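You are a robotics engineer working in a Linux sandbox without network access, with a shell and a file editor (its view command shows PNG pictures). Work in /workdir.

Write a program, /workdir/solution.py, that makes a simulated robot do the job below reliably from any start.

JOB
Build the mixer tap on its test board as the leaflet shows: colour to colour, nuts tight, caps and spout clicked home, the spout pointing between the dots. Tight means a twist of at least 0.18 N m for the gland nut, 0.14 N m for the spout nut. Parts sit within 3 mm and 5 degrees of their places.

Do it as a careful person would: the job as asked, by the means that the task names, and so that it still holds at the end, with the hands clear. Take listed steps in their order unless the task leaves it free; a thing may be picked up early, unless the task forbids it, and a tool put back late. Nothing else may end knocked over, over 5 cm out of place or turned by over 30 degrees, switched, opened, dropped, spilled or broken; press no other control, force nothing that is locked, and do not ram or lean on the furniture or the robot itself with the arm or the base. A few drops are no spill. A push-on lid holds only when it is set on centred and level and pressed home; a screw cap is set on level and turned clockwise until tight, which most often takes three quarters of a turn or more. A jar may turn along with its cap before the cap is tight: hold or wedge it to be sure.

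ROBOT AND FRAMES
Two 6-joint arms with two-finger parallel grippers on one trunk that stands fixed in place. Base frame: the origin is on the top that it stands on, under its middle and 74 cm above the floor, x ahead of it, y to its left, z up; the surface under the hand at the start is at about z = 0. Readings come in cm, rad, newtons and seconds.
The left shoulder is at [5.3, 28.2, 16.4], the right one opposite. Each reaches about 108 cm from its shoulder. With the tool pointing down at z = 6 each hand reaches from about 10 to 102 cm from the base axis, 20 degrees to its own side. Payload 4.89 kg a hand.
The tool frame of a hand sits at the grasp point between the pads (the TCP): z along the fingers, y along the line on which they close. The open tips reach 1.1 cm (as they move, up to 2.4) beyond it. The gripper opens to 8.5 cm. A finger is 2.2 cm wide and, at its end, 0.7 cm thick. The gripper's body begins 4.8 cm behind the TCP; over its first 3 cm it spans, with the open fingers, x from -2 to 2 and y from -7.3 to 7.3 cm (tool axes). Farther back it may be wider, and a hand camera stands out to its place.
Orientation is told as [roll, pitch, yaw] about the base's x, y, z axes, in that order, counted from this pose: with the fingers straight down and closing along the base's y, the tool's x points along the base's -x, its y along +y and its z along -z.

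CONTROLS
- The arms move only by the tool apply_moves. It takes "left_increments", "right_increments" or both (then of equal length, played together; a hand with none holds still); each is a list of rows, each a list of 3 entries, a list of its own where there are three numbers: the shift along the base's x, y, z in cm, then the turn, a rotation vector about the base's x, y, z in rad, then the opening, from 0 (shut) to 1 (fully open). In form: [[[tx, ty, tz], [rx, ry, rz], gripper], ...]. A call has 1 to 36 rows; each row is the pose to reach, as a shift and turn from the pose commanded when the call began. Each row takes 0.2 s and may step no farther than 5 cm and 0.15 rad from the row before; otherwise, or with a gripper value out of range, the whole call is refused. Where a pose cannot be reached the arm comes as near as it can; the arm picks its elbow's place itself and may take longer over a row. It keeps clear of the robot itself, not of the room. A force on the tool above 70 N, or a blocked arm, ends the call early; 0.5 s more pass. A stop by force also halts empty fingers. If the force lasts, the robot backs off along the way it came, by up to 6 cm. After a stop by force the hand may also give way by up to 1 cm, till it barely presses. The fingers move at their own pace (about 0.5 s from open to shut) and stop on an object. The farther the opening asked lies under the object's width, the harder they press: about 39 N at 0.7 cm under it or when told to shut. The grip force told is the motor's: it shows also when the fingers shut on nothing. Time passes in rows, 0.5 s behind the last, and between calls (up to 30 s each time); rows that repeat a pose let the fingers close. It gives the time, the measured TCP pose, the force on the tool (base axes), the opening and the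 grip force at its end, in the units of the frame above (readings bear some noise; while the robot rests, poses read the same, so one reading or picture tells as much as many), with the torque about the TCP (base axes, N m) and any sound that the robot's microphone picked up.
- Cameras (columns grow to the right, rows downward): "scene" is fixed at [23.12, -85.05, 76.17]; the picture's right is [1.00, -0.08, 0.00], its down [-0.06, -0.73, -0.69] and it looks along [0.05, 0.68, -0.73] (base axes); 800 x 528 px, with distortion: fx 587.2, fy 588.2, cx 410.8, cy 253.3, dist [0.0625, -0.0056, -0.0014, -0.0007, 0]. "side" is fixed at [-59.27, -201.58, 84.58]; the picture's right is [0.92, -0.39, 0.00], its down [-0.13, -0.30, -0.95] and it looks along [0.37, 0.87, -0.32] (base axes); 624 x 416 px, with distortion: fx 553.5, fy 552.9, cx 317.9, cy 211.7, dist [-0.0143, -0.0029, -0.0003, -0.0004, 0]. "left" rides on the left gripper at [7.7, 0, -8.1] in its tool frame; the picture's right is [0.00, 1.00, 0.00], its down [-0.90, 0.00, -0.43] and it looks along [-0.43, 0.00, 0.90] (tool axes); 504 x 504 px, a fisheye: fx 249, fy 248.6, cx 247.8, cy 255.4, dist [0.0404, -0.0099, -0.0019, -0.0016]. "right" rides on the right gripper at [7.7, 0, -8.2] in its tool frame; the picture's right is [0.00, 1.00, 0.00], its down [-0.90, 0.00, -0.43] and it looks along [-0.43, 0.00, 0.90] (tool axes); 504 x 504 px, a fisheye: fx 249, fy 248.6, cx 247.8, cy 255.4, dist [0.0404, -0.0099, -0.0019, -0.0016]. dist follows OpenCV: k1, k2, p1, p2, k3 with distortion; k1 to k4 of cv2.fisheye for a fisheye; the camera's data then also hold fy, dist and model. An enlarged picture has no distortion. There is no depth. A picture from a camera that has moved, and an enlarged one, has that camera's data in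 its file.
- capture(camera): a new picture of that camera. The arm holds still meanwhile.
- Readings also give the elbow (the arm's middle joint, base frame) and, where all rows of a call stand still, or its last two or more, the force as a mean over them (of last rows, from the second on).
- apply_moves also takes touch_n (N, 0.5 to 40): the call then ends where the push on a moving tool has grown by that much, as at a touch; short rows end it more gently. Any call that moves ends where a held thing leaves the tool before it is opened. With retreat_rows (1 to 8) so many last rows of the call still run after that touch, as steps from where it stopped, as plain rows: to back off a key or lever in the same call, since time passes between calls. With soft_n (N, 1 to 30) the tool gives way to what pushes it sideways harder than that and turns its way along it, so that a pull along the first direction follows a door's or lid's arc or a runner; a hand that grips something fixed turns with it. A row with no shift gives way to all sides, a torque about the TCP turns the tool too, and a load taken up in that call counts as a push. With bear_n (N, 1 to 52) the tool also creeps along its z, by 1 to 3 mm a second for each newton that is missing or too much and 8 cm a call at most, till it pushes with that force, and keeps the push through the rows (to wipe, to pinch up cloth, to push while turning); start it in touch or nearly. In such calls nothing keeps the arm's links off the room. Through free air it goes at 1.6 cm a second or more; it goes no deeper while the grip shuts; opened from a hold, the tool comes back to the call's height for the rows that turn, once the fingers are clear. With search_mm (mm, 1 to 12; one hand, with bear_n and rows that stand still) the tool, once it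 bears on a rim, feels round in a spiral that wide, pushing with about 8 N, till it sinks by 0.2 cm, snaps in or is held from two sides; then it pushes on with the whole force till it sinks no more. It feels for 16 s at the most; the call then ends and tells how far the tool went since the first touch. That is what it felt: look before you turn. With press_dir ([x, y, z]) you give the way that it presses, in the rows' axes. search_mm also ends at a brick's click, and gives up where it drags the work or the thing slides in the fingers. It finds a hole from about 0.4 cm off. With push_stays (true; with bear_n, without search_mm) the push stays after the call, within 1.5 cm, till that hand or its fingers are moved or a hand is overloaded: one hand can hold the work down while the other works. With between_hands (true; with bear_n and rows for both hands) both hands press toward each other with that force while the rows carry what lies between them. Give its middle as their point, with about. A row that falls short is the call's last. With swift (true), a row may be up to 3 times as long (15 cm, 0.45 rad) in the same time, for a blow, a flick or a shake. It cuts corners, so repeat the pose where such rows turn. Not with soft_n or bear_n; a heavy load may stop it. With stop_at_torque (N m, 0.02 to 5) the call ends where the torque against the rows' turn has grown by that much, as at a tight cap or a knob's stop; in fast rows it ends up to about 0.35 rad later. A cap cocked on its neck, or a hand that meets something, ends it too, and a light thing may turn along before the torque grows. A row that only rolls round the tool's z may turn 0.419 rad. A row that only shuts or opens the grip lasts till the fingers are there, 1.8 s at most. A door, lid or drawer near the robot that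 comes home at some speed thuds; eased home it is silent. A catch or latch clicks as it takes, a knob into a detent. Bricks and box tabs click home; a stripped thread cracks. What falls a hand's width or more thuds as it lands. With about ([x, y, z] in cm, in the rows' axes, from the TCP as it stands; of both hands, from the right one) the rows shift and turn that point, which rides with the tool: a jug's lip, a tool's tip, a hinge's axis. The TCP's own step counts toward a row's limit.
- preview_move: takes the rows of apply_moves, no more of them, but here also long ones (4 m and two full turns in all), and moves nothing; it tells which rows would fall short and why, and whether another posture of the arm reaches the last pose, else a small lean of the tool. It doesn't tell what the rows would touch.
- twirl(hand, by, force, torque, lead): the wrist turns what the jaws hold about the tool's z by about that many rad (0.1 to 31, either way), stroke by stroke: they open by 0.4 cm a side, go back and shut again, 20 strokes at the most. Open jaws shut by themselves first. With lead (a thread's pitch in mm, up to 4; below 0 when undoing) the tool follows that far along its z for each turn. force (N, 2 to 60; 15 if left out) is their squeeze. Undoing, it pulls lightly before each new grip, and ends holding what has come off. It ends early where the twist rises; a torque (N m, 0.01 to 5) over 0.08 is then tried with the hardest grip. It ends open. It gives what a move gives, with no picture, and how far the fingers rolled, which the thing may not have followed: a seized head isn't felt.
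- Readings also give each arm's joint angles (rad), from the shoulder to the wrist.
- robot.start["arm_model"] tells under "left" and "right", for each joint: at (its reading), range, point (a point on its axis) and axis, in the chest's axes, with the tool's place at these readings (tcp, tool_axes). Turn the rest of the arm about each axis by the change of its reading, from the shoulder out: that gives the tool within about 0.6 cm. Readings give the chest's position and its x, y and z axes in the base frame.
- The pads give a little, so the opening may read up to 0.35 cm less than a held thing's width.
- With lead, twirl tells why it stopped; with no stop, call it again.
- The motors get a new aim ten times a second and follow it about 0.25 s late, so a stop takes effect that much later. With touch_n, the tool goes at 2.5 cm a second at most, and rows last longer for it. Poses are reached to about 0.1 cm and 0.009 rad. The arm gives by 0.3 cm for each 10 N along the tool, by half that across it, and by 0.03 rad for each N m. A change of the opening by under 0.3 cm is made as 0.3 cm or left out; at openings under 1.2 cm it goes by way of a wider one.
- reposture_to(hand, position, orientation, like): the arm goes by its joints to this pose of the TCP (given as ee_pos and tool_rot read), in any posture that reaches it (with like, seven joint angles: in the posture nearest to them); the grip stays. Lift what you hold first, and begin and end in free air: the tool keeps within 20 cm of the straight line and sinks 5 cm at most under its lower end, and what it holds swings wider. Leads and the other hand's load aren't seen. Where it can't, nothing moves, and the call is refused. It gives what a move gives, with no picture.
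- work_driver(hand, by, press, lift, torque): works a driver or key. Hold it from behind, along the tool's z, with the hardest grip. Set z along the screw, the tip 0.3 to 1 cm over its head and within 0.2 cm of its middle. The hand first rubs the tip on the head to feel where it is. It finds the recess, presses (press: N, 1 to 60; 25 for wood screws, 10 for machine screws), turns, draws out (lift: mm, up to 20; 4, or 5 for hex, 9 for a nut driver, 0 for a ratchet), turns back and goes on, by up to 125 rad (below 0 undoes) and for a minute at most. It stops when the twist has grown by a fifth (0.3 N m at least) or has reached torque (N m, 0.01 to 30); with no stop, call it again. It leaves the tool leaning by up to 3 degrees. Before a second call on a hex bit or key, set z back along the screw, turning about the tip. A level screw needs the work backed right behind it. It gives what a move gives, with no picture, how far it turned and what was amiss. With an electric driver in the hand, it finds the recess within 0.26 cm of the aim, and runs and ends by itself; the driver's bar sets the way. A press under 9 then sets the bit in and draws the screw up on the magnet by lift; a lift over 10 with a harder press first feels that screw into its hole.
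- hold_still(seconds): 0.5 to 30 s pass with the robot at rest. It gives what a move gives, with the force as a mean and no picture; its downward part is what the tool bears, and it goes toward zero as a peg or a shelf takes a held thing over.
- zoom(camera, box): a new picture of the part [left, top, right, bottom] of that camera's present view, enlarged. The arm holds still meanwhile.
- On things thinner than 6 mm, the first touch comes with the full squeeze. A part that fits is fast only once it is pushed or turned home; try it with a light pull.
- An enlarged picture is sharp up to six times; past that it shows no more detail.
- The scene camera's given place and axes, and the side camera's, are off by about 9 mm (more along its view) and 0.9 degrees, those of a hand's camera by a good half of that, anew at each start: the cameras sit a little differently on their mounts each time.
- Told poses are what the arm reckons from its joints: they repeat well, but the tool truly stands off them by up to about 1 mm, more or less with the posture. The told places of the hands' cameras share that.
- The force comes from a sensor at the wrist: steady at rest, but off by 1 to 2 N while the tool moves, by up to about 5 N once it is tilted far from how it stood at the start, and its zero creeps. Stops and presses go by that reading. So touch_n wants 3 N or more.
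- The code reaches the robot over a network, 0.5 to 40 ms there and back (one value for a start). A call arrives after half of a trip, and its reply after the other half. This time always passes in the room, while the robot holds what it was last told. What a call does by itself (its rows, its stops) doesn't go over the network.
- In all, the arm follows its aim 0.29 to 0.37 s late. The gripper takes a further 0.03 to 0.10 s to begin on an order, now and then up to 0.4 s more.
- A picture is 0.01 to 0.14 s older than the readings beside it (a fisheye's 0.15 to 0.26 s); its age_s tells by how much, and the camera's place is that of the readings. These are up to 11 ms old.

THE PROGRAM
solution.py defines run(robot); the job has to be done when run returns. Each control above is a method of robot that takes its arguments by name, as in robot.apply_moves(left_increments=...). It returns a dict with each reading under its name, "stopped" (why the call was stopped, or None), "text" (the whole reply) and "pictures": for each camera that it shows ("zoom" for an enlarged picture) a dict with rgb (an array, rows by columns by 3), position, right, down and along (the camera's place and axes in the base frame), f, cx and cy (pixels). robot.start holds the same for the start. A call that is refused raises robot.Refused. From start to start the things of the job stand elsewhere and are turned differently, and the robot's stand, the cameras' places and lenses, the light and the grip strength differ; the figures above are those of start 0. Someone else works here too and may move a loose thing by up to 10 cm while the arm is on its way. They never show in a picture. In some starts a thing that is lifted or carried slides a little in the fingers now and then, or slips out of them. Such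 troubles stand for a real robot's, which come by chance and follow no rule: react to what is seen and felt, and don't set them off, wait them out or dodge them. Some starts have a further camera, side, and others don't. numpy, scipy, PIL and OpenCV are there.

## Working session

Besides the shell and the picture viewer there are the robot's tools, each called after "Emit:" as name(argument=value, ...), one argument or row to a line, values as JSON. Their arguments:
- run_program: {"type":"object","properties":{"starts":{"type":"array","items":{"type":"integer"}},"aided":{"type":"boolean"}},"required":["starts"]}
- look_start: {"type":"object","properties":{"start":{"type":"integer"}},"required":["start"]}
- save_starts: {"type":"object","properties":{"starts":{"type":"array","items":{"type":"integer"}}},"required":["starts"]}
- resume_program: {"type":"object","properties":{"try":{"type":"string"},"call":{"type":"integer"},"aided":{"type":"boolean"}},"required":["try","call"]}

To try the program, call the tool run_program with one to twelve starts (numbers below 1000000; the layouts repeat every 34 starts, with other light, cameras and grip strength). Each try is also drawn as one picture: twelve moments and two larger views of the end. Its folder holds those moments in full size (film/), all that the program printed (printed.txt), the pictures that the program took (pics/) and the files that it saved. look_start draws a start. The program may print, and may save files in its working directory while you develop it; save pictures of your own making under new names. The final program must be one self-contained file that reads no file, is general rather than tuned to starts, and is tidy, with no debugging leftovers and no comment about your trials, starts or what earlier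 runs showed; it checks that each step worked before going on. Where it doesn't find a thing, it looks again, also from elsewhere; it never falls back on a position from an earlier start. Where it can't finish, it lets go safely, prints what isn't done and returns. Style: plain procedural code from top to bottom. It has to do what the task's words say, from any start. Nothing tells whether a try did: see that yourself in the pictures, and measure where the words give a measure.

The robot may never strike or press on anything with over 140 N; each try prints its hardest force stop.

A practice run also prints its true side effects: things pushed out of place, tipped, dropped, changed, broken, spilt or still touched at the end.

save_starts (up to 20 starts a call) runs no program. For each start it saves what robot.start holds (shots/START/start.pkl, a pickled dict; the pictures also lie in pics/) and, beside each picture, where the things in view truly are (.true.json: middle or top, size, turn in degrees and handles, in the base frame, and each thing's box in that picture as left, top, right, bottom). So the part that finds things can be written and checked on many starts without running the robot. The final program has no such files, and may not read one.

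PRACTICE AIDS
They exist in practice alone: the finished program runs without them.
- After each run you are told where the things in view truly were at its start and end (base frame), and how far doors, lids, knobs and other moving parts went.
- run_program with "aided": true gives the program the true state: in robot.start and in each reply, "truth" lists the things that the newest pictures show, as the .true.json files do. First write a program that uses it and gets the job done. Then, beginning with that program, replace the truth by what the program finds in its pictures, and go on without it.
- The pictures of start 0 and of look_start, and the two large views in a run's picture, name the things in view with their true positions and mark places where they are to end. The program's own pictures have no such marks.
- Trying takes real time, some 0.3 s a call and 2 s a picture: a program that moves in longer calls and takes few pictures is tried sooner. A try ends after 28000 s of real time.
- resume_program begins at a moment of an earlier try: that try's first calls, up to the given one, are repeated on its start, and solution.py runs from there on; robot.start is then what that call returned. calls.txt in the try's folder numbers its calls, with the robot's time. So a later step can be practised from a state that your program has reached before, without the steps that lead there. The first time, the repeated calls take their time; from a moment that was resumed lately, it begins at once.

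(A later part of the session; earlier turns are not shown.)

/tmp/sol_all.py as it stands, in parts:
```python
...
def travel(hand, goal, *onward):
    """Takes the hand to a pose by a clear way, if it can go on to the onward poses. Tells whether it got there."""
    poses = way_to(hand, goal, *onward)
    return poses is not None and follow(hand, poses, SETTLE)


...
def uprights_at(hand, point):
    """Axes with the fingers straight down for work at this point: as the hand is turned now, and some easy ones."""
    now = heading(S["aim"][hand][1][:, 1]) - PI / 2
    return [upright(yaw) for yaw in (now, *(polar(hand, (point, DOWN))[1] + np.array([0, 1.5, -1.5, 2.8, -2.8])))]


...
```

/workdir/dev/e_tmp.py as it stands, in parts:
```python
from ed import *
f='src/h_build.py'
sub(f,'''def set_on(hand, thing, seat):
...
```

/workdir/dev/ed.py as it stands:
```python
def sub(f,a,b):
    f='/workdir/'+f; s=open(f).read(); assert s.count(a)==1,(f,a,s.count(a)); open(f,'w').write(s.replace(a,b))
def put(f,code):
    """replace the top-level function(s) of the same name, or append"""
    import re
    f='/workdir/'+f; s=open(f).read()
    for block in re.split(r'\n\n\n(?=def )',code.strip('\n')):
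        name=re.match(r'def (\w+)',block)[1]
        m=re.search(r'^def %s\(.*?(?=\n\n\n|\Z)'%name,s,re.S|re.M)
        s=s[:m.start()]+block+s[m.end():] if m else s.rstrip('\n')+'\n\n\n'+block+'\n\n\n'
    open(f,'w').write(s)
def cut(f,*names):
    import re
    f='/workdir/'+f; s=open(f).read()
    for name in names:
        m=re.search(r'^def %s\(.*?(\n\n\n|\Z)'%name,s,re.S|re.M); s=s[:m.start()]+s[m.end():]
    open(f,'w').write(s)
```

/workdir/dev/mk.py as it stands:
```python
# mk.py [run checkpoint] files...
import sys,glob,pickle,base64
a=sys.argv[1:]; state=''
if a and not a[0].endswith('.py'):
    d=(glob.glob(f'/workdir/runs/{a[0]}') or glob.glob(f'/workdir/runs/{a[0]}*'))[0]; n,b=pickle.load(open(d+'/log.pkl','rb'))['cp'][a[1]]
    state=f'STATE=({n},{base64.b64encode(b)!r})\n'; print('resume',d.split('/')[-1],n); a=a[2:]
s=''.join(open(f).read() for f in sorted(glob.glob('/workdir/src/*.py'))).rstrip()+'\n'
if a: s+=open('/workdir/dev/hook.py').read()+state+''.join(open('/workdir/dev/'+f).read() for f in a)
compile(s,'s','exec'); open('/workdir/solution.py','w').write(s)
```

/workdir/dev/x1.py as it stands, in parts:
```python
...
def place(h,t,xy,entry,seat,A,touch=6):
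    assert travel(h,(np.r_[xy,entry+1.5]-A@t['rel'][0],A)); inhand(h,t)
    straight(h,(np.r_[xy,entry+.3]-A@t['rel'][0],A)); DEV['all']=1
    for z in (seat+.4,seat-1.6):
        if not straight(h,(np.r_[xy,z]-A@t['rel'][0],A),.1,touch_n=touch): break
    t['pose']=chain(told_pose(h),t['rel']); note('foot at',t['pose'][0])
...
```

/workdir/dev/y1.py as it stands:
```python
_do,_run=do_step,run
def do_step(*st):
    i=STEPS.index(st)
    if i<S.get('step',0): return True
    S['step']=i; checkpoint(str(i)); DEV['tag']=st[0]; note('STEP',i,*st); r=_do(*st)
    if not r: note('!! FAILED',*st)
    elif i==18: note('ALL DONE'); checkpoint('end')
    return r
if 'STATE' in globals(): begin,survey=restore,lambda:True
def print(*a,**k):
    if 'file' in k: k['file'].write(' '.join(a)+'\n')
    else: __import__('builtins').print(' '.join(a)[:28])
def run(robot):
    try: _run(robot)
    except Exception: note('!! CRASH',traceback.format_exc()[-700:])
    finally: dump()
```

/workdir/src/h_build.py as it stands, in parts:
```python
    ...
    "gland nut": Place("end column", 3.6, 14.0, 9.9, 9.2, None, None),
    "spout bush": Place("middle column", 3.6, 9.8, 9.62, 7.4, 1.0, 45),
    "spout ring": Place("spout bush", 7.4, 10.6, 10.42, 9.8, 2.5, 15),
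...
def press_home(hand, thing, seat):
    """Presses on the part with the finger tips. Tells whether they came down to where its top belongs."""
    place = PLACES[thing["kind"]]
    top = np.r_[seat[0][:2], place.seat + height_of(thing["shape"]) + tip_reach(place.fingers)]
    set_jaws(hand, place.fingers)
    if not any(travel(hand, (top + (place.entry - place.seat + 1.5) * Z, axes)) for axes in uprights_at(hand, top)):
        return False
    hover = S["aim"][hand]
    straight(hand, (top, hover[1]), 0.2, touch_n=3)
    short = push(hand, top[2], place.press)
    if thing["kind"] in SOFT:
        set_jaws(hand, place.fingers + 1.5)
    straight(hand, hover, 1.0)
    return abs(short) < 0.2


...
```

```bash
cd /workdir/dev; python - <<'E'
from ed import *
sub('src/h_build.py','9.62, 7.4, 1.0, 45)','9.62, 7.4, 1.0, 38)')
sub('src/h_build.py','''    if not any(travel(hand, (top + (place.entry - place.seat + 1.5) * Z, axes)) for axes in uprights_at(hand, top)):
        return False
''','''    rises = place.entry - place.seat + 1.5, max(thing["pose"][0][2] - place.seat, 0) + 1.2
    if not any(travel(hand, (top + up * Z, axes)) for up, axes in product(rises, uprights_at(hand, top))):
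        return False
''')
E
python mk.py y1.py; cat ../src/f_find.py ../src/f_survey.py
```

```text
# ---------------------------------------------------------------- finding things

# the circles (radius, height) by which each standing thing is first noticed from above
RINGS = {
    "board": [(1.2, 5.0), (0.5, 6.4)], "stand": [(2.6, 3.3)],
    "wall rose": [(2.8, 0.9), (1.8, 1.5), (1.3, 1.5)], "union seal": [(1.2, 0.8), (0.77, 0.8)],
    "mixer body": [(1.9, 5.3), (1.56, 6.2), (1.3, 6.2)], "cartridge": [(1.1, 3.0), (0.7, 4.4)],
    "gland nut": [(1.87, 1.5), (0.82, 1.5)], "spout bush": [(1.18, 3.1), (0.98, 3.1)],
    "spout ring": [(1.57, 0.8), (1.27, 0.8)], "spout nut": [(1.97, 2.0), (1.0, 2.0)],
    "valve cover": [(2.3, 0.9), (1.3, 2.0), (0.77, 2.0)], "cross lever": [(1.08, 1.8), (0.52, 1.8)],
    "index cap": [(0.95, 0.9)],
}
# the colours that each thing may show on circles (radius, height); the first is taken as its own
SWATCHES = {
    "board": [(0.95, 5.0, "brass"), (3.0, BOARD_TOP, "grey")], "stand": [(2.0, 3.3, "grey")],
    "wall rose": [(1.55, 1.5, "grey black")], "union seal": [(1.0, 0.8, "black")],
    "mixer body": [(1.42, 6.2, "brass wood")], "cartridge": [(1.0, 2.6, "red blue"), (0.2, 6.8, "brass wood")],
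    "gland nut": [(1.35, 1.45, "brass")], "spout bush": [(1.08, 3.1, "brass")],
    "spout ring": [(1.41, 0.7, "green")], "spout nut": [(1.5, 2.0, "grey black")],
    "valve cover": [(1.03, 2.0, "grey black")], "cross lever": [(0.8, 1.8, "grey black")],
    "index cap": [(0.7, 1.1, "red blue"), (0.25, 1.1, "red blue")],
}
# red less green and green less blue, as shares of the brightness
HUES = {"red": (0.56, 0.1), "blue": (-0.12, -0.28), "green": (-0.48, 0.42), "brass": (0.18, 0.4),
        "wood": (0.15, 0.25), "grey": (0.02, 0.05)}
GRAIN = 1 / 12  # cm for each pixel of a view from above


def colours_at(picture, pose, points):
    """The names of the colours that the picture shows at these points of a thing."""
    shades = sample(picture["rgb"], project(picture, points @ pose[1].T + pose[0])[None])[0].astype(float)
    hues = -np.diff(shades) / (shades.max(1, keepdims=True) + 10)
    names = np.array(list(HUES))[cdist(hues, list(HUES.values())).argmin(1)]
    dark = shades.max(1) < 0.5 * np.median(picture["rgb"][::8, ::8].max(2))
    return np.where((names == "grey") & dark, "black", names).tolist()


def colour_at(picture, pose, points):
    names = colours_at(picture, pose, points)
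    return max(names, key=names.count)


def band_votes(picture, pose):
    """Above zero where the mixer body shows its blue band along its x axis and its red one against it."""
    eye, votes = chain(inverse(pose), camera(picture))[0], 0
    for end in (1, -1):
        band = np.vstack([circle(1.92, z) for z in (2.4, 2.6, 2.8)])
        facing = (band * [1, 1, 0]) @ (eye - end * SPAN * X) > 1.92 ** 2
        names = np.array(colours_at(picture, pose, band + end * SPAN * X))[facing]
        votes += end * (sum(names == "blue") - sum(names == "red"))
    return votes


def ring_map(field, radius):
    """How well a circle of this radius fits about each pixel of an edge field."""
    reach = int(radius / GRAIN) + 3
    y, x = np.mgrid[-reach:reach + 1, -reach:reach + 1]
    band = np.exp(-(np.hypot(x, y) - radius / GRAIN) ** 2)
    waves = np.cos(2 * np.arctan2(y, x)), np.sin(2 * np.arctan2(y, x))
    return sum(cv2.filter2D(field[..., i] / (field[..., 2] + 20), -1, band * waves[i] / band.sum()) for i in (0, 1))


def candidates(picture, kinds):
    """Yields (kind, place) wherever the picture shows the circles of one of these kinds."""
    size = int(2.3 * picture["half"] / GRAIN)
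    corner = picture["at"][:2] - size * GRAIN / 2
    square = np.float32([(0, 0), (size, 0), (size, size), (0, size)])
    fields = {}
    for height in {z for kind in kinds for _, z in RINGS[kind]}:
        pixels = project(picture, np.c_[corner + square * GRAIN, np.full(4, height)])
        view = cv2.warpPerspective(picture["rgb"], cv2.getPerspectiveTransform(np.float32(pixels), square),
                                   (size, size), borderMode=cv2.BORDER_REPLICATE)
        fields[height] = edge_field(view, 0.8)
    for kind in kinds:
        fits = np.mean([ring_map(fields[z], radius) for radius, z in RINGS[kind]], 0)
        peaks = np.argwhere((fits == cv2.dilate(fits, np.ones((25, 25)))) & (fits > 0.33))
        for row, column in sorted(peaks, key=lambda peak: -fits[tuple(peak)])[:12]:
            yield kind, np.r_[corner + GRAIN * np.array([column, row]), 0]


def sightings(picture, kinds):
    """The things of these kinds that the picture seems to show."""
    found = []
    for kind, place in candidates(picture, kinds):
        shape, pose = SHAPES[kind], (place, EYE)
        swatches = SWATCHES[kind] + [(RINGS[kind][0][0] + 1.5, 0, "wood brass")] * (kind != "board")
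        colours = [colour_at(picture, pose, circle(radius, z)) for radius, z, _ in swatches]
        if (in_sight(picture, place + circle(*RINGS[kind][0])).mean() < 0.8
                or any(colour not in allowed for colour, (_, _, allowed) in zip(colours, swatches))):
            continue
        if len(shape) > 1:
            pose = refine(shape, spin_match(shape, pose, picture), [picture], turns=(Z,))[0]
        pose, fit = slide_match(shape, pose, picture, 0.3)
        if kind == "mixer body" and band_votes(picture, pose) < 0:
            pose = chain(pose, HALF_TURN)
        if fit > 0.55:
            proof = (fit - 0.4) * len(outline(shape, pose, picture)[0]) ** 0.5
            found.append({"kind": kind, "shape": shape, "pose": pose, "colour": colours[0], "fit": fit,
                          "eye": camera(picture)[0], "proof": proof})
    return found


def hidden(eye, point, solids):
    """Whether the line of sight through the point down to the table meets one of the solids."""
    line = np.linspace(eye + (point - eye) * eye[2] / (eye[2] - point[2]), eye, 150)
    return bool(solids) and gaps(np.c_[line, np.full(len(line), 0.5)], solids).min() < 0


def add_things(found):
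    """Adds the sightings, the surest first, that nothing already known accounts for."""
    for thing in sorted(found, key=lambda thing: -thing["proof"]):
        solids = S["fixtures"] + [one for known in S["things"] for one in solids_of(known["shape"], known["pose"])]
        if not hidden(thing["eye"], thing["pose"][0] + RINGS[thing["kind"]][0][1] * Z, solids):
            S["things"].append(thing)


# ---------------------------------------------------------------- surveying the table

STANDPOINTS = [(34, 1.27), (44, 0.17), (55, -0.51), (62, -1.09)]  # radius and azimuth of the arm
MORE_STANDPOINTS = [(28, 2.3), (50, 1.0), (58, 0.4), (28, 0.5), (60, -0.1), (32, -0.6), (74, -0.8), (48, -1.2)]


def begin(robot):
    S.update(robot=robot, reading=robot.start, heard="", slipped=False, shifts=0)
    S.update(things=[], missed=[], fixtures=[], board=None, leaflet=None)
    S.update({key: {} for key in ("aim", "mount", "fix", "lens", "gap", "jaws", "load", "held")})
    for hand in SIDE:
        shot = robot.start["pictures"][hand]
        S["aim"][hand] = told_pose(hand)
        S["mount"][hand] = chain(inverse(told_pose(hand)), told_camera(shot))
        S["fix"][hand] = np.zeros(3), EYE
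        S["lens"][hand] = {key: shot[key] for key in ("f", "cx", "cy", "dist")}
        S["gap"][hand] = S["jaws"][hand] = finger_gap(hand)
        S["load"][hand], S["held"][hand] = np.zeros((0, 4)), None


def known(kind):
    return [thing for thing in S["things"] if thing["kind"] == kind]


def forget(thing):
    S["things"] = [other for other in S["things"] if other is not thing]


def spout_on(picture, foot, reach):
    """The spout, if the picture shows it standing within reach of this foot; else None."""
    shape = SHAPES["spout"]
    poses = [spin_match(shape, (foot + shift, EYE), picture) for shift in [0, *circle(0.7 * reach, 0)[::6]]]
    pose, fit = best_match(shape, poses, picture, reach)
    return {"kind": "spout", "shape": shape, "pose": pose, "colour": None, "fit": fit} if fit > 0.35 else None


def find_spout(hand, pictures):
    """Looks for the spout on each thing in the pictures that seems to be its stand, and then once more from its
    side, as from above the grain of the table can pass for it. Notes both and gives the spout, or None."""
    stands = [stand for picture in pictures for stand in sightings(picture, ["stand"])]
    feet = [stand["pose"][0] + STAND_FLOOR * Z for stand in stands]
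    spouts = [spout_on(look(hand, foot + 12 * Z, 15), foot, 0.8) for foot in feet]
    for stand, foot, spout in zip(stands, feet, spouts):
        if spout:
            S["things"].append(spout)
            eyes = sorted((foot + spout["pose"][1] @ [5, y, 45] for y in (14, -14)), key=length)
            if (any(travel(hand, eye_at(hand, eye, S["aim"][hand][1])) for eye in eyes)
                    and spout_on(look(hand, foot + 12 * Z, 15), foot, 0.8)):
                S["things"] = [thing for thing in S["things"] if thing["kind"] != "stand"] + [stand]
                return spout
            forget(spout)
    return None


def scan(hand):
    """Four pictures of the table round the point under the hand's camera."""
    eye = chain(S["aim"][hand], S["mount"][hand])[0]
    pictures = [look(hand, np.r_[eye[:2], 1] + S["aim"][hand][1] @ [x, y, 0], 14) for x in (-11, 11) for y in (-12, 12)]
    if not known("spout"):
        find_spout(hand, pictures)
    return pictures


def note_parts(pictures):
    add_things([thing for picture in pictures for thing in sightings(picture, list(RINGS)[2:])])


def calibrate(hand, union):
    """Finds how the hand's camera sits on its mount, from views of a union on all sides. Tells whether it did."""
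    azimuth = polar(hand, (union[0], DOWN))[1]
    mark, pictures = union[0] + 3.9 * Z, []
    for yaw, offset in [(-2.2, (0, 0, -15)), (-2.2, (7.8, 0, -14)), (-0.75, (4, 5, -15)), (-0.75, (0, 0, -27)),
                        (0.75, (7.8, 0, -23)), (0.75, (4, -5, -15)), (2.2, (0, 0, -15)), (2.2, (7.8, 0, -14))]:
        axes = upright(azimuth + yaw)
        if travel(hand, eye_at(hand, mark + axes @ offset, axes)):
            pictures.append(look(hand, mark, 3.8))

    def misses(guess, views):
        S["fix"][hand] = guess[:3], turn(guess[3:6])
        return np.r_[np.ravel([project(picture, np.r_[guess[6:], mark[2]]) - pixel for picture, pixel in views]),
                     guess[:3] / 2, guess[3:6] * 10]

    guess = np.r_[np.zeros(6), mark[:2]]
    for reach, heights in ((3.0, np.arange(-2.4, 2.5, 0.8)), (0.5, (-0.4, 0, 0.4)), (0.3, (0,))):
        views = []
        for picture in pictures:
            pose, fit = max((slide_match(SHAPES["union"], (np.r_[guess[6:], BOARD_TOP + z], EYE), picture, reach)
                             for z in heights), key=lambda match: match[1])
            if fit > 0.35:
                views.append((picture, project(picture, refine(SHAPES["union"], pose, [picture])[0][0] + 3.9 * Z)))
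        if len(views) < 5:
            return False
        guess = least_squares(misses, guess, loss="soft_l1", args=(views,)).x
        spread = misses(guess, views).std()
    mounts = [chain(inverse(picture["tool"]), camera(picture)) for picture in pictures]
    S["mount"][hand] = np.mean([mount[0] for mount in mounts], 0), mounts[0][1]
    return spread < 3


def find_board(hand, rough):
    """Measures the board from above. Its frame has the middle of the tap as origin and the dots toward -x."""
    middle = chain(rough, (-SPAN * Y, EYE))[0]
    picture = look_down_on(hand, middle + 3 * Z, 12, upright(polar(hand, (middle, DOWN))[1]))
    if picture is None:
        return
    pose = refine(SHAPES["board"], slide_match(SHAPES["board"], rough, picture, 2.0)[0], [picture], turns=(Z,))[0]
    dots = [colour_at(picture, pose, circle(0.5, 0) + dot) for dot in DOTS]
    red = (dots[0] == "red") + (dots[1] == "blue") - (dots[0] == "blue") - (dots[1] == "red")
    if red and slide_match(SHAPES["board"], pose, picture, 0.1)[1] > 0.45:
        S["board"], S["red side"] = chain(pose, (-SPAN * Y, EYE)), np.sign(red)
        S["fixtures"] += [solid(on_board(-0.5, 0, half[2])[0], half, pose[1])
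                          for half in ((5.5, 12.5, BOARD_TOP / 2), (1.2, 14.8, 0.3))]
        S["fixtures"] += solids_of(SHAPES["board"][:2], pose)


def on_board(x, y, z, yaw=0.0):
    return chain(S["board"], (np.array([x, y, z]), turn(yaw * Z)))


def find_leaflet(hand):
    """Measures the leaflet that stands behind the board. It and all the room behind it are kept clear of."""
    for x, y, z in ((20, 0, 54), (14, 10 * SIDE[hand], 50), (10, 18 * SIDE[hand], 46)):
        eye = on_board(x, y, z)[0]
        if not travel(hand, eye_at(hand, eye, upright(-SIDE[hand] * 0.3))):
            continue
        picture = look(hand, on_board(30, 0, 14)[0], 36)
        guesses = [on_board(24, side, 0, yaw) for side in (-6, 6) for yaw in np.arange(-0.21, 0.22, 0.03)]
        pose = best_match(SHAPES["leaflet"], guesses, picture, 6)[0]
        pose = refine(SHAPES["leaflet"], pose, [picture], turns=(Z,))[0]
        if slide_match(SHAPES["leaflet"], pose, picture, 0.2)[1] > 0.4:
            S["leaflet"] = pose
            S["fixtures"] += [solid(pose[0] + pose[1] @ [7.4, 0, 13.3], (0.7, 21.5, 15.5), pose[1] @ turn(0.49 * Y)),
                              solid(pose[0] + 70 * X, (50, 200, 200))]
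            return


def survey():
    """Finds the board, the leaflet and the parts, and calibrates both hands' cameras. Tells whether that worked.
    The hands stay high till the tall spout is found."""
    for hand in SIDE:
        rise(hand, 38 - S["aim"][hand][0][2])
        set_jaws(hand, 4)
    for hand in SIDE:
        travel(hand, swung_to(hand, 38, polar(hand, S["aim"][hand])[1] * SIDE[hand]))
    for hand in SIDE:
        if not known("spout"):
            scan(hand)
    pictures, boards = {hand: [] for hand in SIDE}, {hand: [] for hand in SIDE}
    for standpoints, hand in product((STANDPOINTS, MORE_STANDPOINTS), SIDE):
        if standpoints is STANDPOINTS or not (boards[hand] and known("spout")):
            park(OTHER[hand])
            for standpoint in standpoints:
                pictures[hand] += scan(hand) if travel(hand, swung_to(hand, *standpoint)) else []
            boards[hand] = [board for picture in pictures[hand] for board in sightings(picture, ["board"])]
    if not (known("spout") and any(boards.values())):
        return False
    for hand in ("right", "left"):
        park(OTHER[hand])
        rough = max(boards[hand] or boards[OTHER[hand]], key=lambda board: board["proof"])["pose"]
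        if not any(calibrate(hand, chain(rough, (np.array([0, y, BOARD_TOP]), EYE))) for y in (0, -2 * SPAN)):
            return False
        if not S["board"]:
            find_board(hand, rough)
        if S["board"] and not S["leaflet"]:
            find_leaflet(hand)
    note_parts(pictures["left"] + pictures["right"])
    return bool(S["leaflet"])


def loose(kind, colour=None):
    return [thing for thing in known(kind) if not thing.get("fitted") and colour in (None, thing["colour"])]
```

Emit:
run_program(
  starts=[68,69,70,71,72,73,74,76,77,121,67,166],
)

```text
start 68: the program ran to its end; ended at 3204 s after 1388 calls; force stops 0; side effects: none; picture: runs/064_start68/film.png
truly, at the start (base frame, cm): mixer body middle [12.0, 17.5, 3.1], turned -33.0 degrees; wall rose middle [17.7, -0.1, 0.8], turned -94.0 degrees; union seal middle [14.7, -34.6, 0.4], turned 26.0 degrees; red cartridge middle [36.6, -35.4, 3.5], turned -131.0 degrees; valve cover middle [53.7, 35.3, 1.0], turned 21.0 degrees; cross lever middle [44.2, -16.9, 0.9], turned -37.0 degrees; wall rose middle [19.1, -14.8, 0.8], turned -113.0 degrees; union seal middle [27.1, -19.1, 0.4], turned 171.0 degrees; blue cartridge middle [20.5, -36.6, 3.5], turned 2.0 degrees; valve cover middle [49.2, 7.5, 1.0], turned -40.0 degrees; cross lever middle [49.5, -30.8, 0.9], turned 83.0 degrees; spout bush middle [40.4, -0.1, 1.6], turned -106.0 degrees; spout ring middle [36.9, -51.5, 0.4], turned 130.0 degrees; gland nut middle [34.9, 14.5, 0.7], turned -84.0 degrees; red index cap middle [47.6, 26.2, 0.6], turned 12.0 degrees; gland nut middle [39.7, 32.3, 0.7], turned 68.0 degrees
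truly, at the end (base frame, cm): mixer body middle [31.5, 0.0, 6.7], turned -91.0 degrees; wall rose middle [31.5, -7.5, 2.6], turned -96.0 degrees; union seal middle [31.5, -7.5, 5.4], turned 131.0 degrees; red cartridge middle [31.6, 7.6, 10.5], turned -72.0 degrees; valve cover middle [31.4, -7.5, 10.5], turned -15.0 degrees; cross lever middle [31.6, 7.6, 12.4], turned 90.0 degrees; wall rose middle [31.5, 7.5, 2.6], turned -128.0 degrees; blue cartridge middle [31.4, -7.5, 10.5], turned 46.0 degrees; valve cover middle [31.6, 7.5, 10.5], turned -54.0 degrees; cross lever middle [31.4, -7.5, 12.4], turned 89.0 degrees; spout bush middle [31.6, 0.0, 9.0], turned -79.0 degrees; spout ring middle [31.5, 0.0, 10.2], turned 178.0 degrees; gland nut middle [31.4, -7.5, 9.9], turned -43.0 degrees; red index cap middle [31.6, 7.6, 14.0], turned 9.0 degrees; gland nut middle [31.6, 7.5, 9.9], turned 8.0 degrees; blue index cap middle [31.4, -7.5, 14.0], turned -105.0 degrees
Not fitted: spout

start 69: the program ran to its end; ended at 1895 s after 964 calls; force stops 0; side effects: none; picture: runs/064_start69/film.png
truly, at the start (base frame, cm): mixer body middle [21.2, 56.5, 3.1], turned -21.0 degrees; wall rose middle [37.9, -13.1, 0.8], turned 4.0 degrees; union seal middle [43.7, -3.3, 0.4], turned 26.0 degrees; red cartridge middle [17.8, 7.4, 3.5], turned 107.0 degrees; valve cover middle [38.6, 74.9, 1.0], turned 125.0 degrees; cross lever middle [29.7, -17.0, 0.9], turned 118.0 degrees; wall rose middle [7.7, 13.9, 0.8], turned 124.0 degrees; union seal middle [51.2, -15.0, 0.4], turned -129.0 degrees; blue cartridge middle [17.2, 13.8, 3.5], turned 90.0 degrees; valve cover middle [44.3, 56.6, 1.0], turned -59.0 degrees; cross lever middle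 [41.6, 13.7, 0.9], turned -11.0 degrees; spout bush middle [32.0, -2.2, 1.6], turned -58.0 degrees; spout ring middle [5.5, -16.5, 0.4], turned 167.0 degrees; gland nut middle [17.3, 35.8, 0.7], turned -96.0 degrees; red index cap middle [37.6, 47.6, 0.6], turned -37.0 degrees; gland nut middle [28.7, 44.5, 0.7], turned -105.0 degrees
truly, at the end (base frame, cm): mixer body middle [26.5, 19.9, 6.7], turned -90.0 degrees; wall rose middle [26.5, 27.5, 2.6], turned 49.0 degrees; union seal middle [26.6, 12.5, 5.4], turned 57.0 degrees; red cartridge middle [26.5, 27.4, 10.5], turned 144.0 degrees; valve cover middle [26.5, 12.4, 10.5], turned 51.0 degrees; cross lever middle [26.6, 27.5, 12.4], turned 90.0 degrees; wall rose middle [26.5, 12.5, 2.6], turned 139.0 degrees; union seal middle [26.6, 27.5, 5.4], turned -82.0 degrees; blue cartridge middle [26.5, 12.4, 10.5], turned 105.0 degrees; valve cover middle [26.5, 27.4, 10.5], turned -73.0 degrees; cross lever middle [26.6, 12.4, 12.4], turned -90.0 degrees; spout bush middle [26.5, 20.0, 9.0], turned -44.0 degrees; gland nut middle [26.5, 12.4, 9.9], turned 133.0 degrees; red index cap middle [26.5, 27.4, 14.0], turned -67.0 degrees; gland nut middle [26.5, 27.4, 9.9], turned -120.0 degrees; blue index cap middle [26.5, 12.4, 14.0], turned -121.0 degrees
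The tap is built.

start 70: the program ran to its end; ended at 2169 s after 1050 calls; force stops 1, the hardest at 70 N; side effects: none; picture: runs/064_start70/film.png
truly, at the start (base frame, cm): mixer body middle [16.3, 6.8, 3.1], turned -89.0 degrees; wall rose middle [45.3, -28.6, 0.8], turned -85.0 degrees; union seal middle [35.4, -14.8, 0.4], turned 106.0 degrees; red cartridge middle [18.4, -38.3, 3.5], turned 32.0 degrees; valve cover middle [49.6, 26.9, 1.0], turned -67.0 degrees; cross lever middle [40.3, -9.1, 0.9], turned -9.0 degrees; wall rose middle [5.6, -22.7, 0.8], turned -131.0 degrees; union seal middle [20.4, -47.1, 0.4], turned -148.0 degrees; blue cartridge middle [38.8, 11.7, 3.5], turned 171.0 degrees; valve cover middle [31.7, 54.0, 1.0], turned 160.0 degrees; cross lever middle [20.9, -18.8, 0.9], turned 65.0 degrees; spout bush middle [38.6, -32.1, 1.6], turned -75.0 degrees; spout ring middle [30.4, -29.6, 0.4], turned -158.0 degrees; gland nut middle [25.9, 18.4, 0.7], turned -76.0 degrees; red index cap middle [28.8, 30.5, 0.6], turned -116.0 degrees; gland nut middle [18.4, 24.1, 0.7], turned -96.0 degrees
truly, at the end (base frame, cm): mixer body middle [26.5, 0.0, 6.7], turned -90.0 degrees; wall rose middle [26.5, -7.6, 2.6], turned -130.0 degrees; union seal middle [26.6, 7.5, 5.4], turned 123.0 degrees; red cartridge middle [26.6, 7.4, 10.5], turned 107.0 degrees; valve cover middle [26.6, 7.4, 10.5], turned -96.0 degrees; cross lever middle [26.5, -7.6, 12.4], turned 90.0 degrees; wall rose middle [26.5, 7.5, 2.6], turned -86.0 degrees; union seal middle [26.6, -7.5, 5.4], turned -135.0 degrees; blue cartridge middle [26.5, -7.6, 10.5], turned 141.0 degrees; valve cover middle [26.5, -7.6, 10.5], turned 71.0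 degrees; cross lever middle [26.6, 7.4, 12.4], turned -90.0 degrees; spout bush middle [26.5, 0.0, 9.0], turned -16.0 degrees; spout ring middle [26.5, 0.0, 10.2], turned -107.0 degrees; gland nut middle [26.6, 7.5, 9.9], turned -41.0 degrees; red index cap middle [26.6, 7.4, 14.0], turned -130.0 degrees; gland nut middle [26.4, -7.5, 9.9], turned -141.0 degrees
Not fitted: index cap, spout

start 71: the program ran to its end; ended at 2394 s after 1175 calls; force stops 0; side effects: none; picture: runs/064_start71/film.png
truly, at the start (base frame, cm): mixer body middle [21.1, 44.2, 3.1], turned 139.0 degrees; wall rose middle [27.1, -19.2, 0.8], turned 116.0 degrees; union seal middle [22.1, 0.1, 0.4], turned 141.0 degrees; red cartridge middle [39.4, -9.0, 3.5], turned -36.0 degrees; valve cover middle [48.6, 52.8, 1.0], turned -7.0 degrees; cross lever middle [47.5, 2.5, 0.9], turned -67.0 degrees; wall rose middle [14.2, 3.5, 0.8], turned -86.0 degrees; union seal middle [45.7, -17.6, 0.4], turned 118.0 degrees; blue cartridge middle [13.0, -13.7, 3.5], turned -30.0 degrees; valve cover middle [22.7, 27.4, 1.0], turned -47.0 degrees; cross lever middle [10.4, -26.4, 0.9], turned -115.0 degrees; spout bush middle [38.0, -24.1, 1.6], turned 72.0 degrees; spout ring middle [47.5, -29.1, 0.4], turned 42.0 degrees; gland nut middle [42.0, 24.2, 0.7], turned -72.0 degrees; red index cap middle [30.6, 34.1, 0.6], turned 2.0 degrees; gland nut middle [35.5, 40.6, 0.7], turned -91.0 degrees
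truly, at the end (base frame, cm): mixer body middle [31.5, 15.0, 6.7], turned -90.0 degrees; wall rose middle [31.5, 22.5, 2.6], turned 161.0 degrees; union seal middle [31.5, 7.5, 5.4], turned -41.0 degrees; red cartridge middle [31.6, 22.5, 10.5], turned -5.0 degrees; valve cover middle [31.5, 7.5, 10.5], turned 153.0 degrees; cross lever middle [31.6, 22.5, 12.4], turned -90.0 degrees; wall rose middle [31.5, 7.4, 2.6], turned -16.0 degrees; union seal middle [31.5, 22.5, 5.4], turned 132.0 degrees; blue cartridge middle [31.4, 7.5, 10.5], turned -31.0 degrees; valve cover middle [31.5, 22.5, 10.5], turned 28.0 degrees; cross lever middle [31.4, 7.5, 12.4], turned -90.0 degrees; spout bush middle [31.5, 15.0, 9.0], turned -109.0 degrees; spout ring middle [31.5, 14.9, 10.2], turned 93.0 degrees; gland nut middle [31.4, 7.5, 9.9], turned -89.0 degrees; red index cap middle [31.6, 22.5, 14.0], turned -29.0 degrees; gland nut middle [31.5, 22.5, 9.9], turned -98.0 degrees
The tap is built.

start 72: the program ran to its end; ended at 1815 s after 906 calls; force stops 0; side effects: none; picture: runs/064_start72/film.png
truly, at the start (base frame, cm): mixer body middle [17.5, 27.5, 3.1], turned 55.0 degrees; wall rose middle [12.2, 2.7, 0.8], turned -2.0 degrees; union seal middle [33.0, -22.2, 0.4], turned 82.0 degrees; red cartridge middle [24.1, 10.6, 3.5], turned 176.0 degrees; valve cover middle [33.9, 51.4, 1.0], turned 169.0 degrees; cross lever middle [40.3, 12.2, 0.9], turned -91.0 degrees; wall rose middle [43.4, -10.0, 0.8], turned 155.0 degrees; union seal middle [33.1, -14.2, 0.4], turned 4.0 degrees; blue cartridge middle [38.3, -18.0, 3.5], turned 104.0 degrees; valve cover middle [61.2, 36.4, 1.0], turned 100.0 degrees; cross lever middle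 [20.8, -10.0, 0.9], turned -43.0 degrees; spout bush middle [58.7, -23.2, 1.6], turned 145.0 degrees; spout ring middle [17.2, -32.0, 0.4], turned 154.0 degrees; gland nut middle [43.9, 27.0, 0.7], turned -55.0 degrees; red index cap middle [36.1, 44.2, 0.6], turned -60.0 degrees; gland nut middle [34.0, 37.6, 0.7], turned -120.0 degrees
truly, at the end (base frame, cm): mixer body middle [31.5, 15.0, 6.7], turned -90.0 degrees; wall rose middle [31.5, 7.5, 2.6], turned 71.0 degrees; union seal middle [31.5, 7.5, 5.4], turned 41.0 degrees; red cartridge middle [31.5, 22.5, 10.5], turned -154.0 degrees; valve cover middle [31.5, 22.5, 10.5], turned 94.0 degrees; cross lever middle [31.6, 7.5, 12.4], turned -90.0 degrees; wall rose middle [31.5, 22.5, 2.6], turned -145.0 degrees; union seal middle [31.5, 22.5, 5.4], turned 48.0 degrees; blue cartridge middle [31.5, 7.5, 10.5], turned 134.0 degrees; valve cover middle [31.6, 7.5, 10.5], turned 99.0 degrees; cross lever middle [31.5, 22.5, 12.4], turned -90.0 degrees; spout bush middle [31.5, 15.0, 9.0], turned 175.0 degrees; spout ring middle [31.5, 15.0, 10.2], turned 156.0 degrees; gland nut middle [31.4, 22.5, 9.9], turned -65.0 degrees; red index cap middle [31.5, 22.5, 14.0], turned -105.0 degrees; gland nut middle [31.5, 7.5, 9.9], turned -89.0 degrees
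The tap is built.

start 73: the program ran to its end; ended at 1752 s after 893 calls; force stops 0; side effects: none; picture: runs/064_start73/film.png
truly, at the start (base frame, cm): mixer body middle [19.8, 27.7, 3.1], turned 14.0 degrees; wall rose middle [43.3, -22.1, 0.8], turned -35.0 degrees; union seal middle [51.9, -22.2, 0.4], turned 34.0 degrees; red cartridge middle [12.2, 2.1, 3.5], turned 152.0 degrees; valve cover middle [49.4, 30.5, 1.0], turned 138.0 degrees; cross lever middle [14.8, -9.1, 0.9], turned 117.0 degrees; wall rose middle [56.9, -39.4, 0.8], turned 0.0 degrees; union seal middle [18.8, -18.6, 0.4], turned 89.0 degrees; blue cartridge middle [35.2, -31.4, 3.5], turned 136.0 degrees; valve cover middle [39.7, 1.7, 1.0], turned 70.0 degrees; cross lever middle [42.2, -13.1, 0.9], turned 175.0 degrees; spout bush middle [39.2, -44.7, 1.6], turned 88.0 degrees; spout ring middle [22.9, -33.6, 0.4], turned -47.0 degrees; gland nut middle [27.8, 18.3, 0.7], turned -92.0 degrees; red index cap middle [44.3, 19.9, 0.6], turned -74.0 degrees; gland nut middle [41.0, 30.2, 0.7], turned -44.0 degrees
truly, at the end (base frame, cm): mixer body middle [31.5, 0.0, 6.7], turned -91.0 degrees; wall rose middle [31.5, 7.5, 2.6], turned -20.0 degrees; union seal middle [31.6, 7.5, 5.4], turned 64.0 degrees; red cartridge middle [31.6, 7.5, 10.5], turned 151.0 degrees; valve cover middle [31.6, 7.5, 10.5], turned 138.0 degrees; cross lever middle [31.6, 7.5, 12.4], turned 90.0 degrees; wall rose middle [31.5, -7.5, 2.6], turned 45.0 degrees; union seal middle [31.5, -7.5, 5.4], turned 106.0 degrees; blue cartridge middle [31.4, -7.5, 10.5], turned -179.0 degrees; valve cover middle [31.5, -7.5, 10.5], turned -64.0 degrees; cross lever middle [31.5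, -7.5, 12.4], turned 91.0 degrees; spout bush middle [31.6, 0.0, 9.0], turned 163.0 degrees; spout ring middle [31.6, 0.0, 10.2], turned -38.0 degrees; gland nut middle [31.4, -7.5, 9.9], turned 3.0 degrees; red index cap middle [31.6, 7.5, 14.1], turned -74.0 degrees; gland nut middle [31.6, 7.5, 9.9], turned -40.0 degrees
The tap is built.

start 74: the program ran to its end; ended at 2319 s after 1210 calls; force stops 0; side effects: none; picture: runs/064_start74/film.png
truly, at the start (base frame, cm): mixer body middle [20.9, 26.5, 3.1], turned 70.0 degrees; wall rose middle [36.3, -21.6, 0.8], turned -161.0 degrees; union seal middle [45.7, -29.2, 0.4], turned 38.0 degrees; red cartridge middle [34.8, -38.4, 3.5], turned 156.0 degrees; valve cover middle [33.2, 47.6, 1.0], turned 160.0 degrees; wall rose middle [24.2, -23.5, 0.8], turned -129.0 degrees; union seal middle [44.1, -10.2, 0.4], turned -35.0 degrees; blue cartridge middle [22.2, -33.9, 3.5], turned -75.0 degrees; valve cover middle [38.9, 5.7, 1.0], turned -77.0 degrees; cross lever middle [46.7, -20.4, 0.9], turned -106.0 degrees; spout bush middle [23.7, -4.5, 1.6], turned 0.0 degrees; spout ring middle [32.2, -32.6, 0.4], turned 23.0 degrees; gland nut middle [38.1, 27.0, 0.7], turned -118.0 degrees; red index cap middle [46.9, 36.5, 0.6], turned 136.0 degrees; gland nut middle [31.4, 38.4, 0.7], turned -121.0 degrees; blue index cap middle [38.6, 16.4, 0.6], turned 111.0 degrees
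truly, at the end (base frame, cm): mixer body middle [31.5, 10.0, 6.7], turned -90.0 degrees; wall rose middle [31.5, 2.4, 2.6], turned -173.0 degrees; union seal middle [31.6, 2.5, 5.4], turned 96.0 degrees; red cartridge middle [31.5, 17.5, 10.5], turned -89.0 degrees; valve cover middle [31.4, 17.5, 10.5], turned 86.0 degrees; cross lever middle [31.6, 2.5, 12.4], turned 90.0 degrees; wall rose middle [31.4, 17.5, 2.6], turned -54.0 degrees; union seal middle [31.6, 17.5, 5.4], turned -5.0 degrees; blue cartridge middle [31.5, 2.5, 10.5], turned -45.0 degrees; valve cover middle [31.6, 2.5, 10.5], turned 59.0 degrees; cross lever middle [31.4, 17.5, 12.4], turned -89.0 degrees; spout bush middle [31.5, 10.0, 9.0], turned -75.0 degrees; spout ring middle [31.4, 10.0, 10.2], turned 32.0 degrees; gland nut middle [31.4, 17.5, 9.9], turned -33.0 degrees; red index cap middle [31.5, 17.5, 14.0], turned 107.0 degrees; gland nut middle [31.5, 2.5, 9.9], turned -176.0 degrees
The tap is built.

start 76: the program ran to its end; ended at 1901 s after 929 calls; force stops 0; side effects: none; picture: runs/064_start76/film.png
truly, at the start (base frame, cm): mixer body middle [20.6, 22.5, 3.1], turned 123.0 degrees; wall rose middle [22.4, -11.8, 0.8], turned -53.0 degrees; union seal middle [28.2, -25.5, 0.4], turned -21.0 degrees; red cartridge middle [40.9, -33.6, 3.5], turned -11.0 degrees; valve cover middle [14.3, -0.9, 1.0], turned 127.0 degrees; cross lever middle [30.8, -53.8, 0.9], turned -107.0 degrees; wall rose middle [17.9, -34.1, 0.8], turned 134.0 degrees; union seal middle [45.3, -25.3, 0.4], turned 110.0 degrees; blue cartridge middle [37.7, -13.4, 3.5], turned -48.0 degrees; valve cover middle [48.7, 27.5, 1.0], turned 125.0 degrees; cross lever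 middle [29.3, -43.8, 0.9], turned 86.0 degrees; spout bush middle [13.8, -25.9, 1.6], turned -112.0 degrees; spout ring middle [51.3, -19.1, 0.4], turned 137.0 degrees; gland nut middle [39.5, 8.1, 0.7], turned -85.0 degrees; red index cap middle [48.3, 10.7, 0.6], turned 51.0 degrees; gland nut middle [37.2, 26.0, 0.7], turned -81.0 degrees
truly, at the end (base frame, cm): mixer body middle [31.5, -4.9, 6.7], turned -90.0 degrees; wall rose middle [31.5, 2.4, 2.6], turned -97.0 degrees; union seal middle [31.5, 2.5, 5.4], turned 7.0 degrees; red cartridge middle [31.5, 2.5, 10.5], turned 49.0 degrees; valve cover middle [31.6, -12.4, 10.5], turned 43.0 degrees; cross lever middle [31.5, 2.5, 12.4], turned 90.0 degrees; wall rose middle [31.5, -12.5, 2.6], turned -152.0 degrees; union seal middle [31.5, -12.5, 5.4], turned 122.0 degrees; blue cartridge middle [31.5, -12.4, 10.5], turned -18.0 degrees; valve cover middle [31.5, 2.5, 10.5], turned 125.0 degrees; cross lever middle [31.6, -12.5, 12.4], turned 90.0 degrees; spout ring middle [31.5, -5.0, 10.2], turned 137.0 degrees; gland nut middle [31.5, -12.4, 9.9], turned -52.0 degrees; red index cap middle [31.5, 2.5, 14.0], turned 7.0 degrees; gland nut middle [31.5, 2.6, 9.9], turned -107.0 degrees; blue index cap middle [31.5, -12.4, 14.0], turned 151.0 degrees
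The tap is built.

start 77: the program ran to its end; ended at 1968 s after 965 calls; force stops 0; side effects: none; picture: runs/064_start77/film.png
truly, at the start (base frame, cm): mixer body middle [16.6, 18.8, 3.1], turned 96.0 degrees; wall rose middle [10.9, -57.8, 0.8], turned 19.0 degrees; union seal middle [20.2, -22.0, 0.4], turned -135.0 degrees; red cartridge middle [33.7, -35.5, 3.5], turned -129.0 degrees; valve cover middle [29.6, 35.5, 1.0], turned -145.0 degrees; cross lever middle [40.1, -18.8, 0.9], turned -45.0 degrees; wall rose middle [37.5, -49.5, 0.8], turned -156.0 degrees; union seal middle [24.2, -31.5, 0.4], turned 136.0 degrees; blue cartridge middle [46.4, -37.2, 3.5], turned -113.0 degrees; valve cover middle [17.0, -9.5, 1.0], turned 28.0 degrees; cross lever middle [40.5, -35.9, 0.9], turned -119.0 degrees; spout bush middle [20.7, -26.6, 1.6], turned 103.0 degrees; spout ring middle [28.1, -49.8, 0.4], turned -86.0 degrees; gland nut middle [29.7, 4.0, 0.7], turned -96.0 degrees; red index cap middle [31.7, 14.6, 0.6], turned -103.0 degrees; gland nut middle [37.9, 14.0, 0.7], turned 147.0 degrees
truly, at the end (base frame, cm): mixer body middle [31.5, -15.0, 6.7], turned -91.0 degrees; wall rose middle [31.4, -22.5, 2.6], turned 94.0 degrees; union seal middle [31.5, -22.6, 5.4], turned -121.0 degrees; red cartridge middle [31.6, -7.5, 10.5], turned -86.0 degrees; valve cover middle [31.5, -22.5, 10.5], turned 155.0 degrees; cross lever middle [31.5, -22.5, 12.4], turned 90.0 degrees; wall rose middle [31.5, -7.5, 2.6], turned -81.0 degrees; union seal middle [31.5, -7.5, 5.4], turned 180.0 degrees; blue cartridge middle [31.5, -22.4, 10.5], turned -84.0 degrees; valve cover middle [31.6, -7.5, 10.5], turned 73.0 degrees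; cross lever middle [31.6, -7.5, 12.4], turned -90.0 degrees; spout bush middle [31.5, -15.0, 9.0], turned 42.0 degrees; spout ring middle [31.5, -15.0, 10.2], turned -9.0 degrees; gland nut middle [31.4, -22.5, 9.9], turned -17.0 degrees; red index cap middle [31.6, -7.5, 14.0], turned -133.0 degrees; gland nut middle [31.6, -7.5, 9.9], turned 89.0 degrees
The tap is built.

start 121: the program ran to its end; ended at 2338 s after 1138 calls; force stops 0; side effects: none; picture: runs/064_start121/film.png
truly, at the start (base frame, cm): mixer body middle [36.1, 38.4, 3.1], turned -177.0 degrees; wall rose middle [19.3, -21.9, 0.8], turned -161.0 degrees; union seal middle [15.7, -34.9, 0.4], turned -10.0 degrees; red cartridge middle [36.1, -44.4, 3.5], turned -175.0 degrees; valve cover middle [5.5, 21.9, 1.0], turned -116.0 degrees; cross lever middle [-3.8, -10.3, 0.9], turned -162.0 degrees; wall rose middle [6.8, -28.8, 0.8], turned 112.0 degrees; union seal middle [27.8, -32.7, 0.4], turned 133.0 degrees; blue cartridge middle [34.2, -15.6, 3.5], turned -5.0 degrees; valve cover middle [24.4, 21.9, 1.0], turned -73.0 degrees; cross lever middle [10.9, -6.7, 0.9], turned -39.0 degrees; spout bush middle [39.5, -18.7, 1.6], turned 9.0 degrees; spout ring middle [34.1, -29.2, 0.4], turned -175.0 degrees; gland nut middle [15.3, 23.7, 0.7], turned -62.0 degrees; red index cap middle [35.8, 15.2, 0.6], turned -62.0 degrees; gland nut middle [25.8, 29.5, 0.7], turned -120.0 degrees
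truly, at the end (base frame, cm): mixer body middle [21.5, 0.0, 6.7], turned -90.0 degrees; wall rose middle [21.5, 7.5, 2.6], turned -146.0 degrees; union seal middle [21.6, -7.5, 5.4], turned 80.0 degrees; red cartridge middle [21.4, 7.5, 10.5], turned -86.0 degrees; valve cover middle [21.6, -7.5, 10.5], turned -155.0 degrees; cross lever middle [21.5, 7.5, 12.4], turned -91.0 degrees; wall rose middle [21.5, -7.5, 2.6], turned 126.0 degrees; union seal middle [21.6, 7.5, 5.4], turned -153.0 degrees; blue cartridge middle [21.6, -7.5, 10.5], turned 54.0 degrees; valve cover middle [21.5, 7.5, 10.5], turned -57.0 degrees; cross lever middle [21.6, -7.4, 12.4], turned -90.0 degrees; spout bush middle [21.5, 0.0, 9.0], turned -6.0 degrees; spout ring middle [21.5, 0.0, 10.2], turned 173.0 degrees; gland nut middle [21.5, -7.5, 9.9], turned -86.0 degrees; red index cap middle [21.4, 7.5, 14.0], turned -62.0 degrees; gland nut middle [21.4, 7.5, 9.9], turned 139.0 degrees
The tap is built.

start 67: the program ran to its end; ended at 2385 s after 1210 calls; force stops 0; side effects: none; picture: runs/064_start67/film.png
truly, at the start (base frame, cm): mixer body middle [11.1, 23.0, 3.1], turned -93.0 degrees; wall rose middle [54.7, -27.8, 0.8], turned 41.0 degrees; union seal middle [45.5, -16.2, 0.4], turned -156.0 degrees; red cartridge middle [17.7, -30.8, 3.5], turned -44.0 degrees; valve cover middle [42.2, 14.1, 1.0], turned -48.0 degrees; cross lever middle [41.9, -7.0, 0.9], turned 115.0 degrees; wall rose middle [38.5, -27.8, 0.8], turned 167.0 degrees; union seal middle [35.2, -39.0, 0.4], turned -82.0 degrees; blue cartridge middle [23.4, 9.5, 3.5], turned -95.0 degrees; valve cover middle [37.6, 36.2, 1.0], turned -109.0 degrees; cross lever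 middle [24.2, -15.2, 0.9], turned -33.0 degrees; spout bush middle [41.7, 7.7, 1.6], turned 75.0 degrees; spout ring middle [38.8, 1.5, 0.4], turned -22.0 degrees; gland nut middle [23.9, 27.1, 0.7], turned -62.0 degrees; red index cap middle [33.4, 28.4, 0.6], turned -91.0 degrees; gland nut middle [46.8, 26.5, 0.7], turned -77.0 degrees
truly, at the end (base frame, cm): mixer body middle [31.5, 5.0, 6.7], turned -90.0 degrees; wall rose middle [31.5, 12.5, 2.6], turned 86.0 degrees; union seal middle [31.5, 12.5, 5.4], turned -109.0 degrees; red cartridge middle [31.5, 12.5, 10.5], turned 58.0 degrees; valve cover middle [31.5, -2.5, 10.5], turned -63.0 degrees; cross lever middle [31.5, -2.5, 12.4], turned -90.0 degrees; wall rose middle [31.5, -2.5, 2.6], turned -144.0 degrees; union seal middle [31.5, -2.5, 5.4], turned -21.0 degrees; blue cartridge middle [31.5, -2.6, 10.5], turned -96.0 degrees; valve cover middle [31.5, 12.4, 10.5], turned -108.0 degrees; cross lever middle [31.5, 12.5, 12.4], turned 90.0 degrees; spout bush middle [31.5, 5.0, 9.0], turned 75.0 degrees; spout ring middle [31.6, 4.9, 10.2], turned -49.0 degrees; gland nut middle [31.5, 12.5, 9.9], turned -90.0 degrees; red index cap middle [31.5, 12.5, 14.0], turned -91.0 degrees; gland nut middle [31.4, -2.5, 9.9], turned -137.0 degrees
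The tap is built.

start 166: the program ran to its end; ended at 2980 s after 1457 calls; force stops 0; side effects: none; picture: runs/064_start166/film.png
truly, at the start (base frame, cm): mixer body middle [2.8, 22.4, 3.1], turned -114.0 degrees; wall rose middle [34.0, -23.2, 0.8], turned 130.0 degrees; union seal middle [25.8, -50.4, 0.4], turned 106.0 degrees; red cartridge middle [17.7, -60.9, 3.5], turned -28.0 degrees; valve cover middle [27.2, -11.2, 1.0], turned -9.0 degrees; cross lever middle [25.3, -33.8, 0.9], turned 69.0 degrees; wall rose middle [-9.2, -54.9, 0.8], turned -66.0 degrees; union seal middle [26.8, -70.0, 0.4], turned 137.0 degrees; blue cartridge middle [35.6, -16.0, 3.5], turned -16.0 degrees; valve cover middle [32.1, 10.7, 1.0], turned 177.0 degrees; cross lever middle [36.0, -62.5, 0.9], turned -116.0 degrees; spout bush middle [10.0, -59.2, 1.6], turned -173.0 degrees; spout ring middle [3.6, -26.2, 0.4], turned -14.0 degrees; gland nut middle [12.1, 1.1, 0.7], turned -119.0 degrees; red index cap middle [20.3, -1.4, 0.6], turned -85.0 degrees; gland nut middle [20.5, 6.6, 0.7], turned -107.0 degrees
truly, at the end (base frame, cm): mixer body middle [16.5, -20.0, 6.7], turned -90.0 degrees; wall rose middle [16.5, -12.6, 2.6], turned 115.0 degrees; union seal middle [16.5, -27.5, 5.4], turned 165.0 degrees; red cartridge middle [16.6, -12.5, 10.5], turned 80.0 degrees; valve cover middle [16.6, -12.5, 10.5], turned -24.0 degrees; cross lever middle [16.4, -27.4, 12.4], turned 90.0 degrees; wall rose middle [16.5, -27.5, 2.6], turned -44.0 degrees; union seal middle [16.6, -12.5, 5.4], turned -103.0 degrees; blue cartridge middle [16.5, -27.4, 10.5], turned -32.0 degrees; valve cover middle [16.4, -27.5, 10.5], turned -108.0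 degrees; cross lever middle [16.6, -12.5, 12.4], turned -90.0 degrees; spout bush middle [16.5, -20.0, 9.0], turned -46.0 degrees; spout ring middle [16.6, -20.0, 10.2], turned -150.0 degrees; gland nut middle [16.4, -27.5, 9.9], turned -26.0 degrees; red index cap middle [16.6, -12.5, 14.0], turned -70.0 degrees; gland nut middle [16.6, -12.5, 9.9], turned -123.0 degrees
The tap is built.
```

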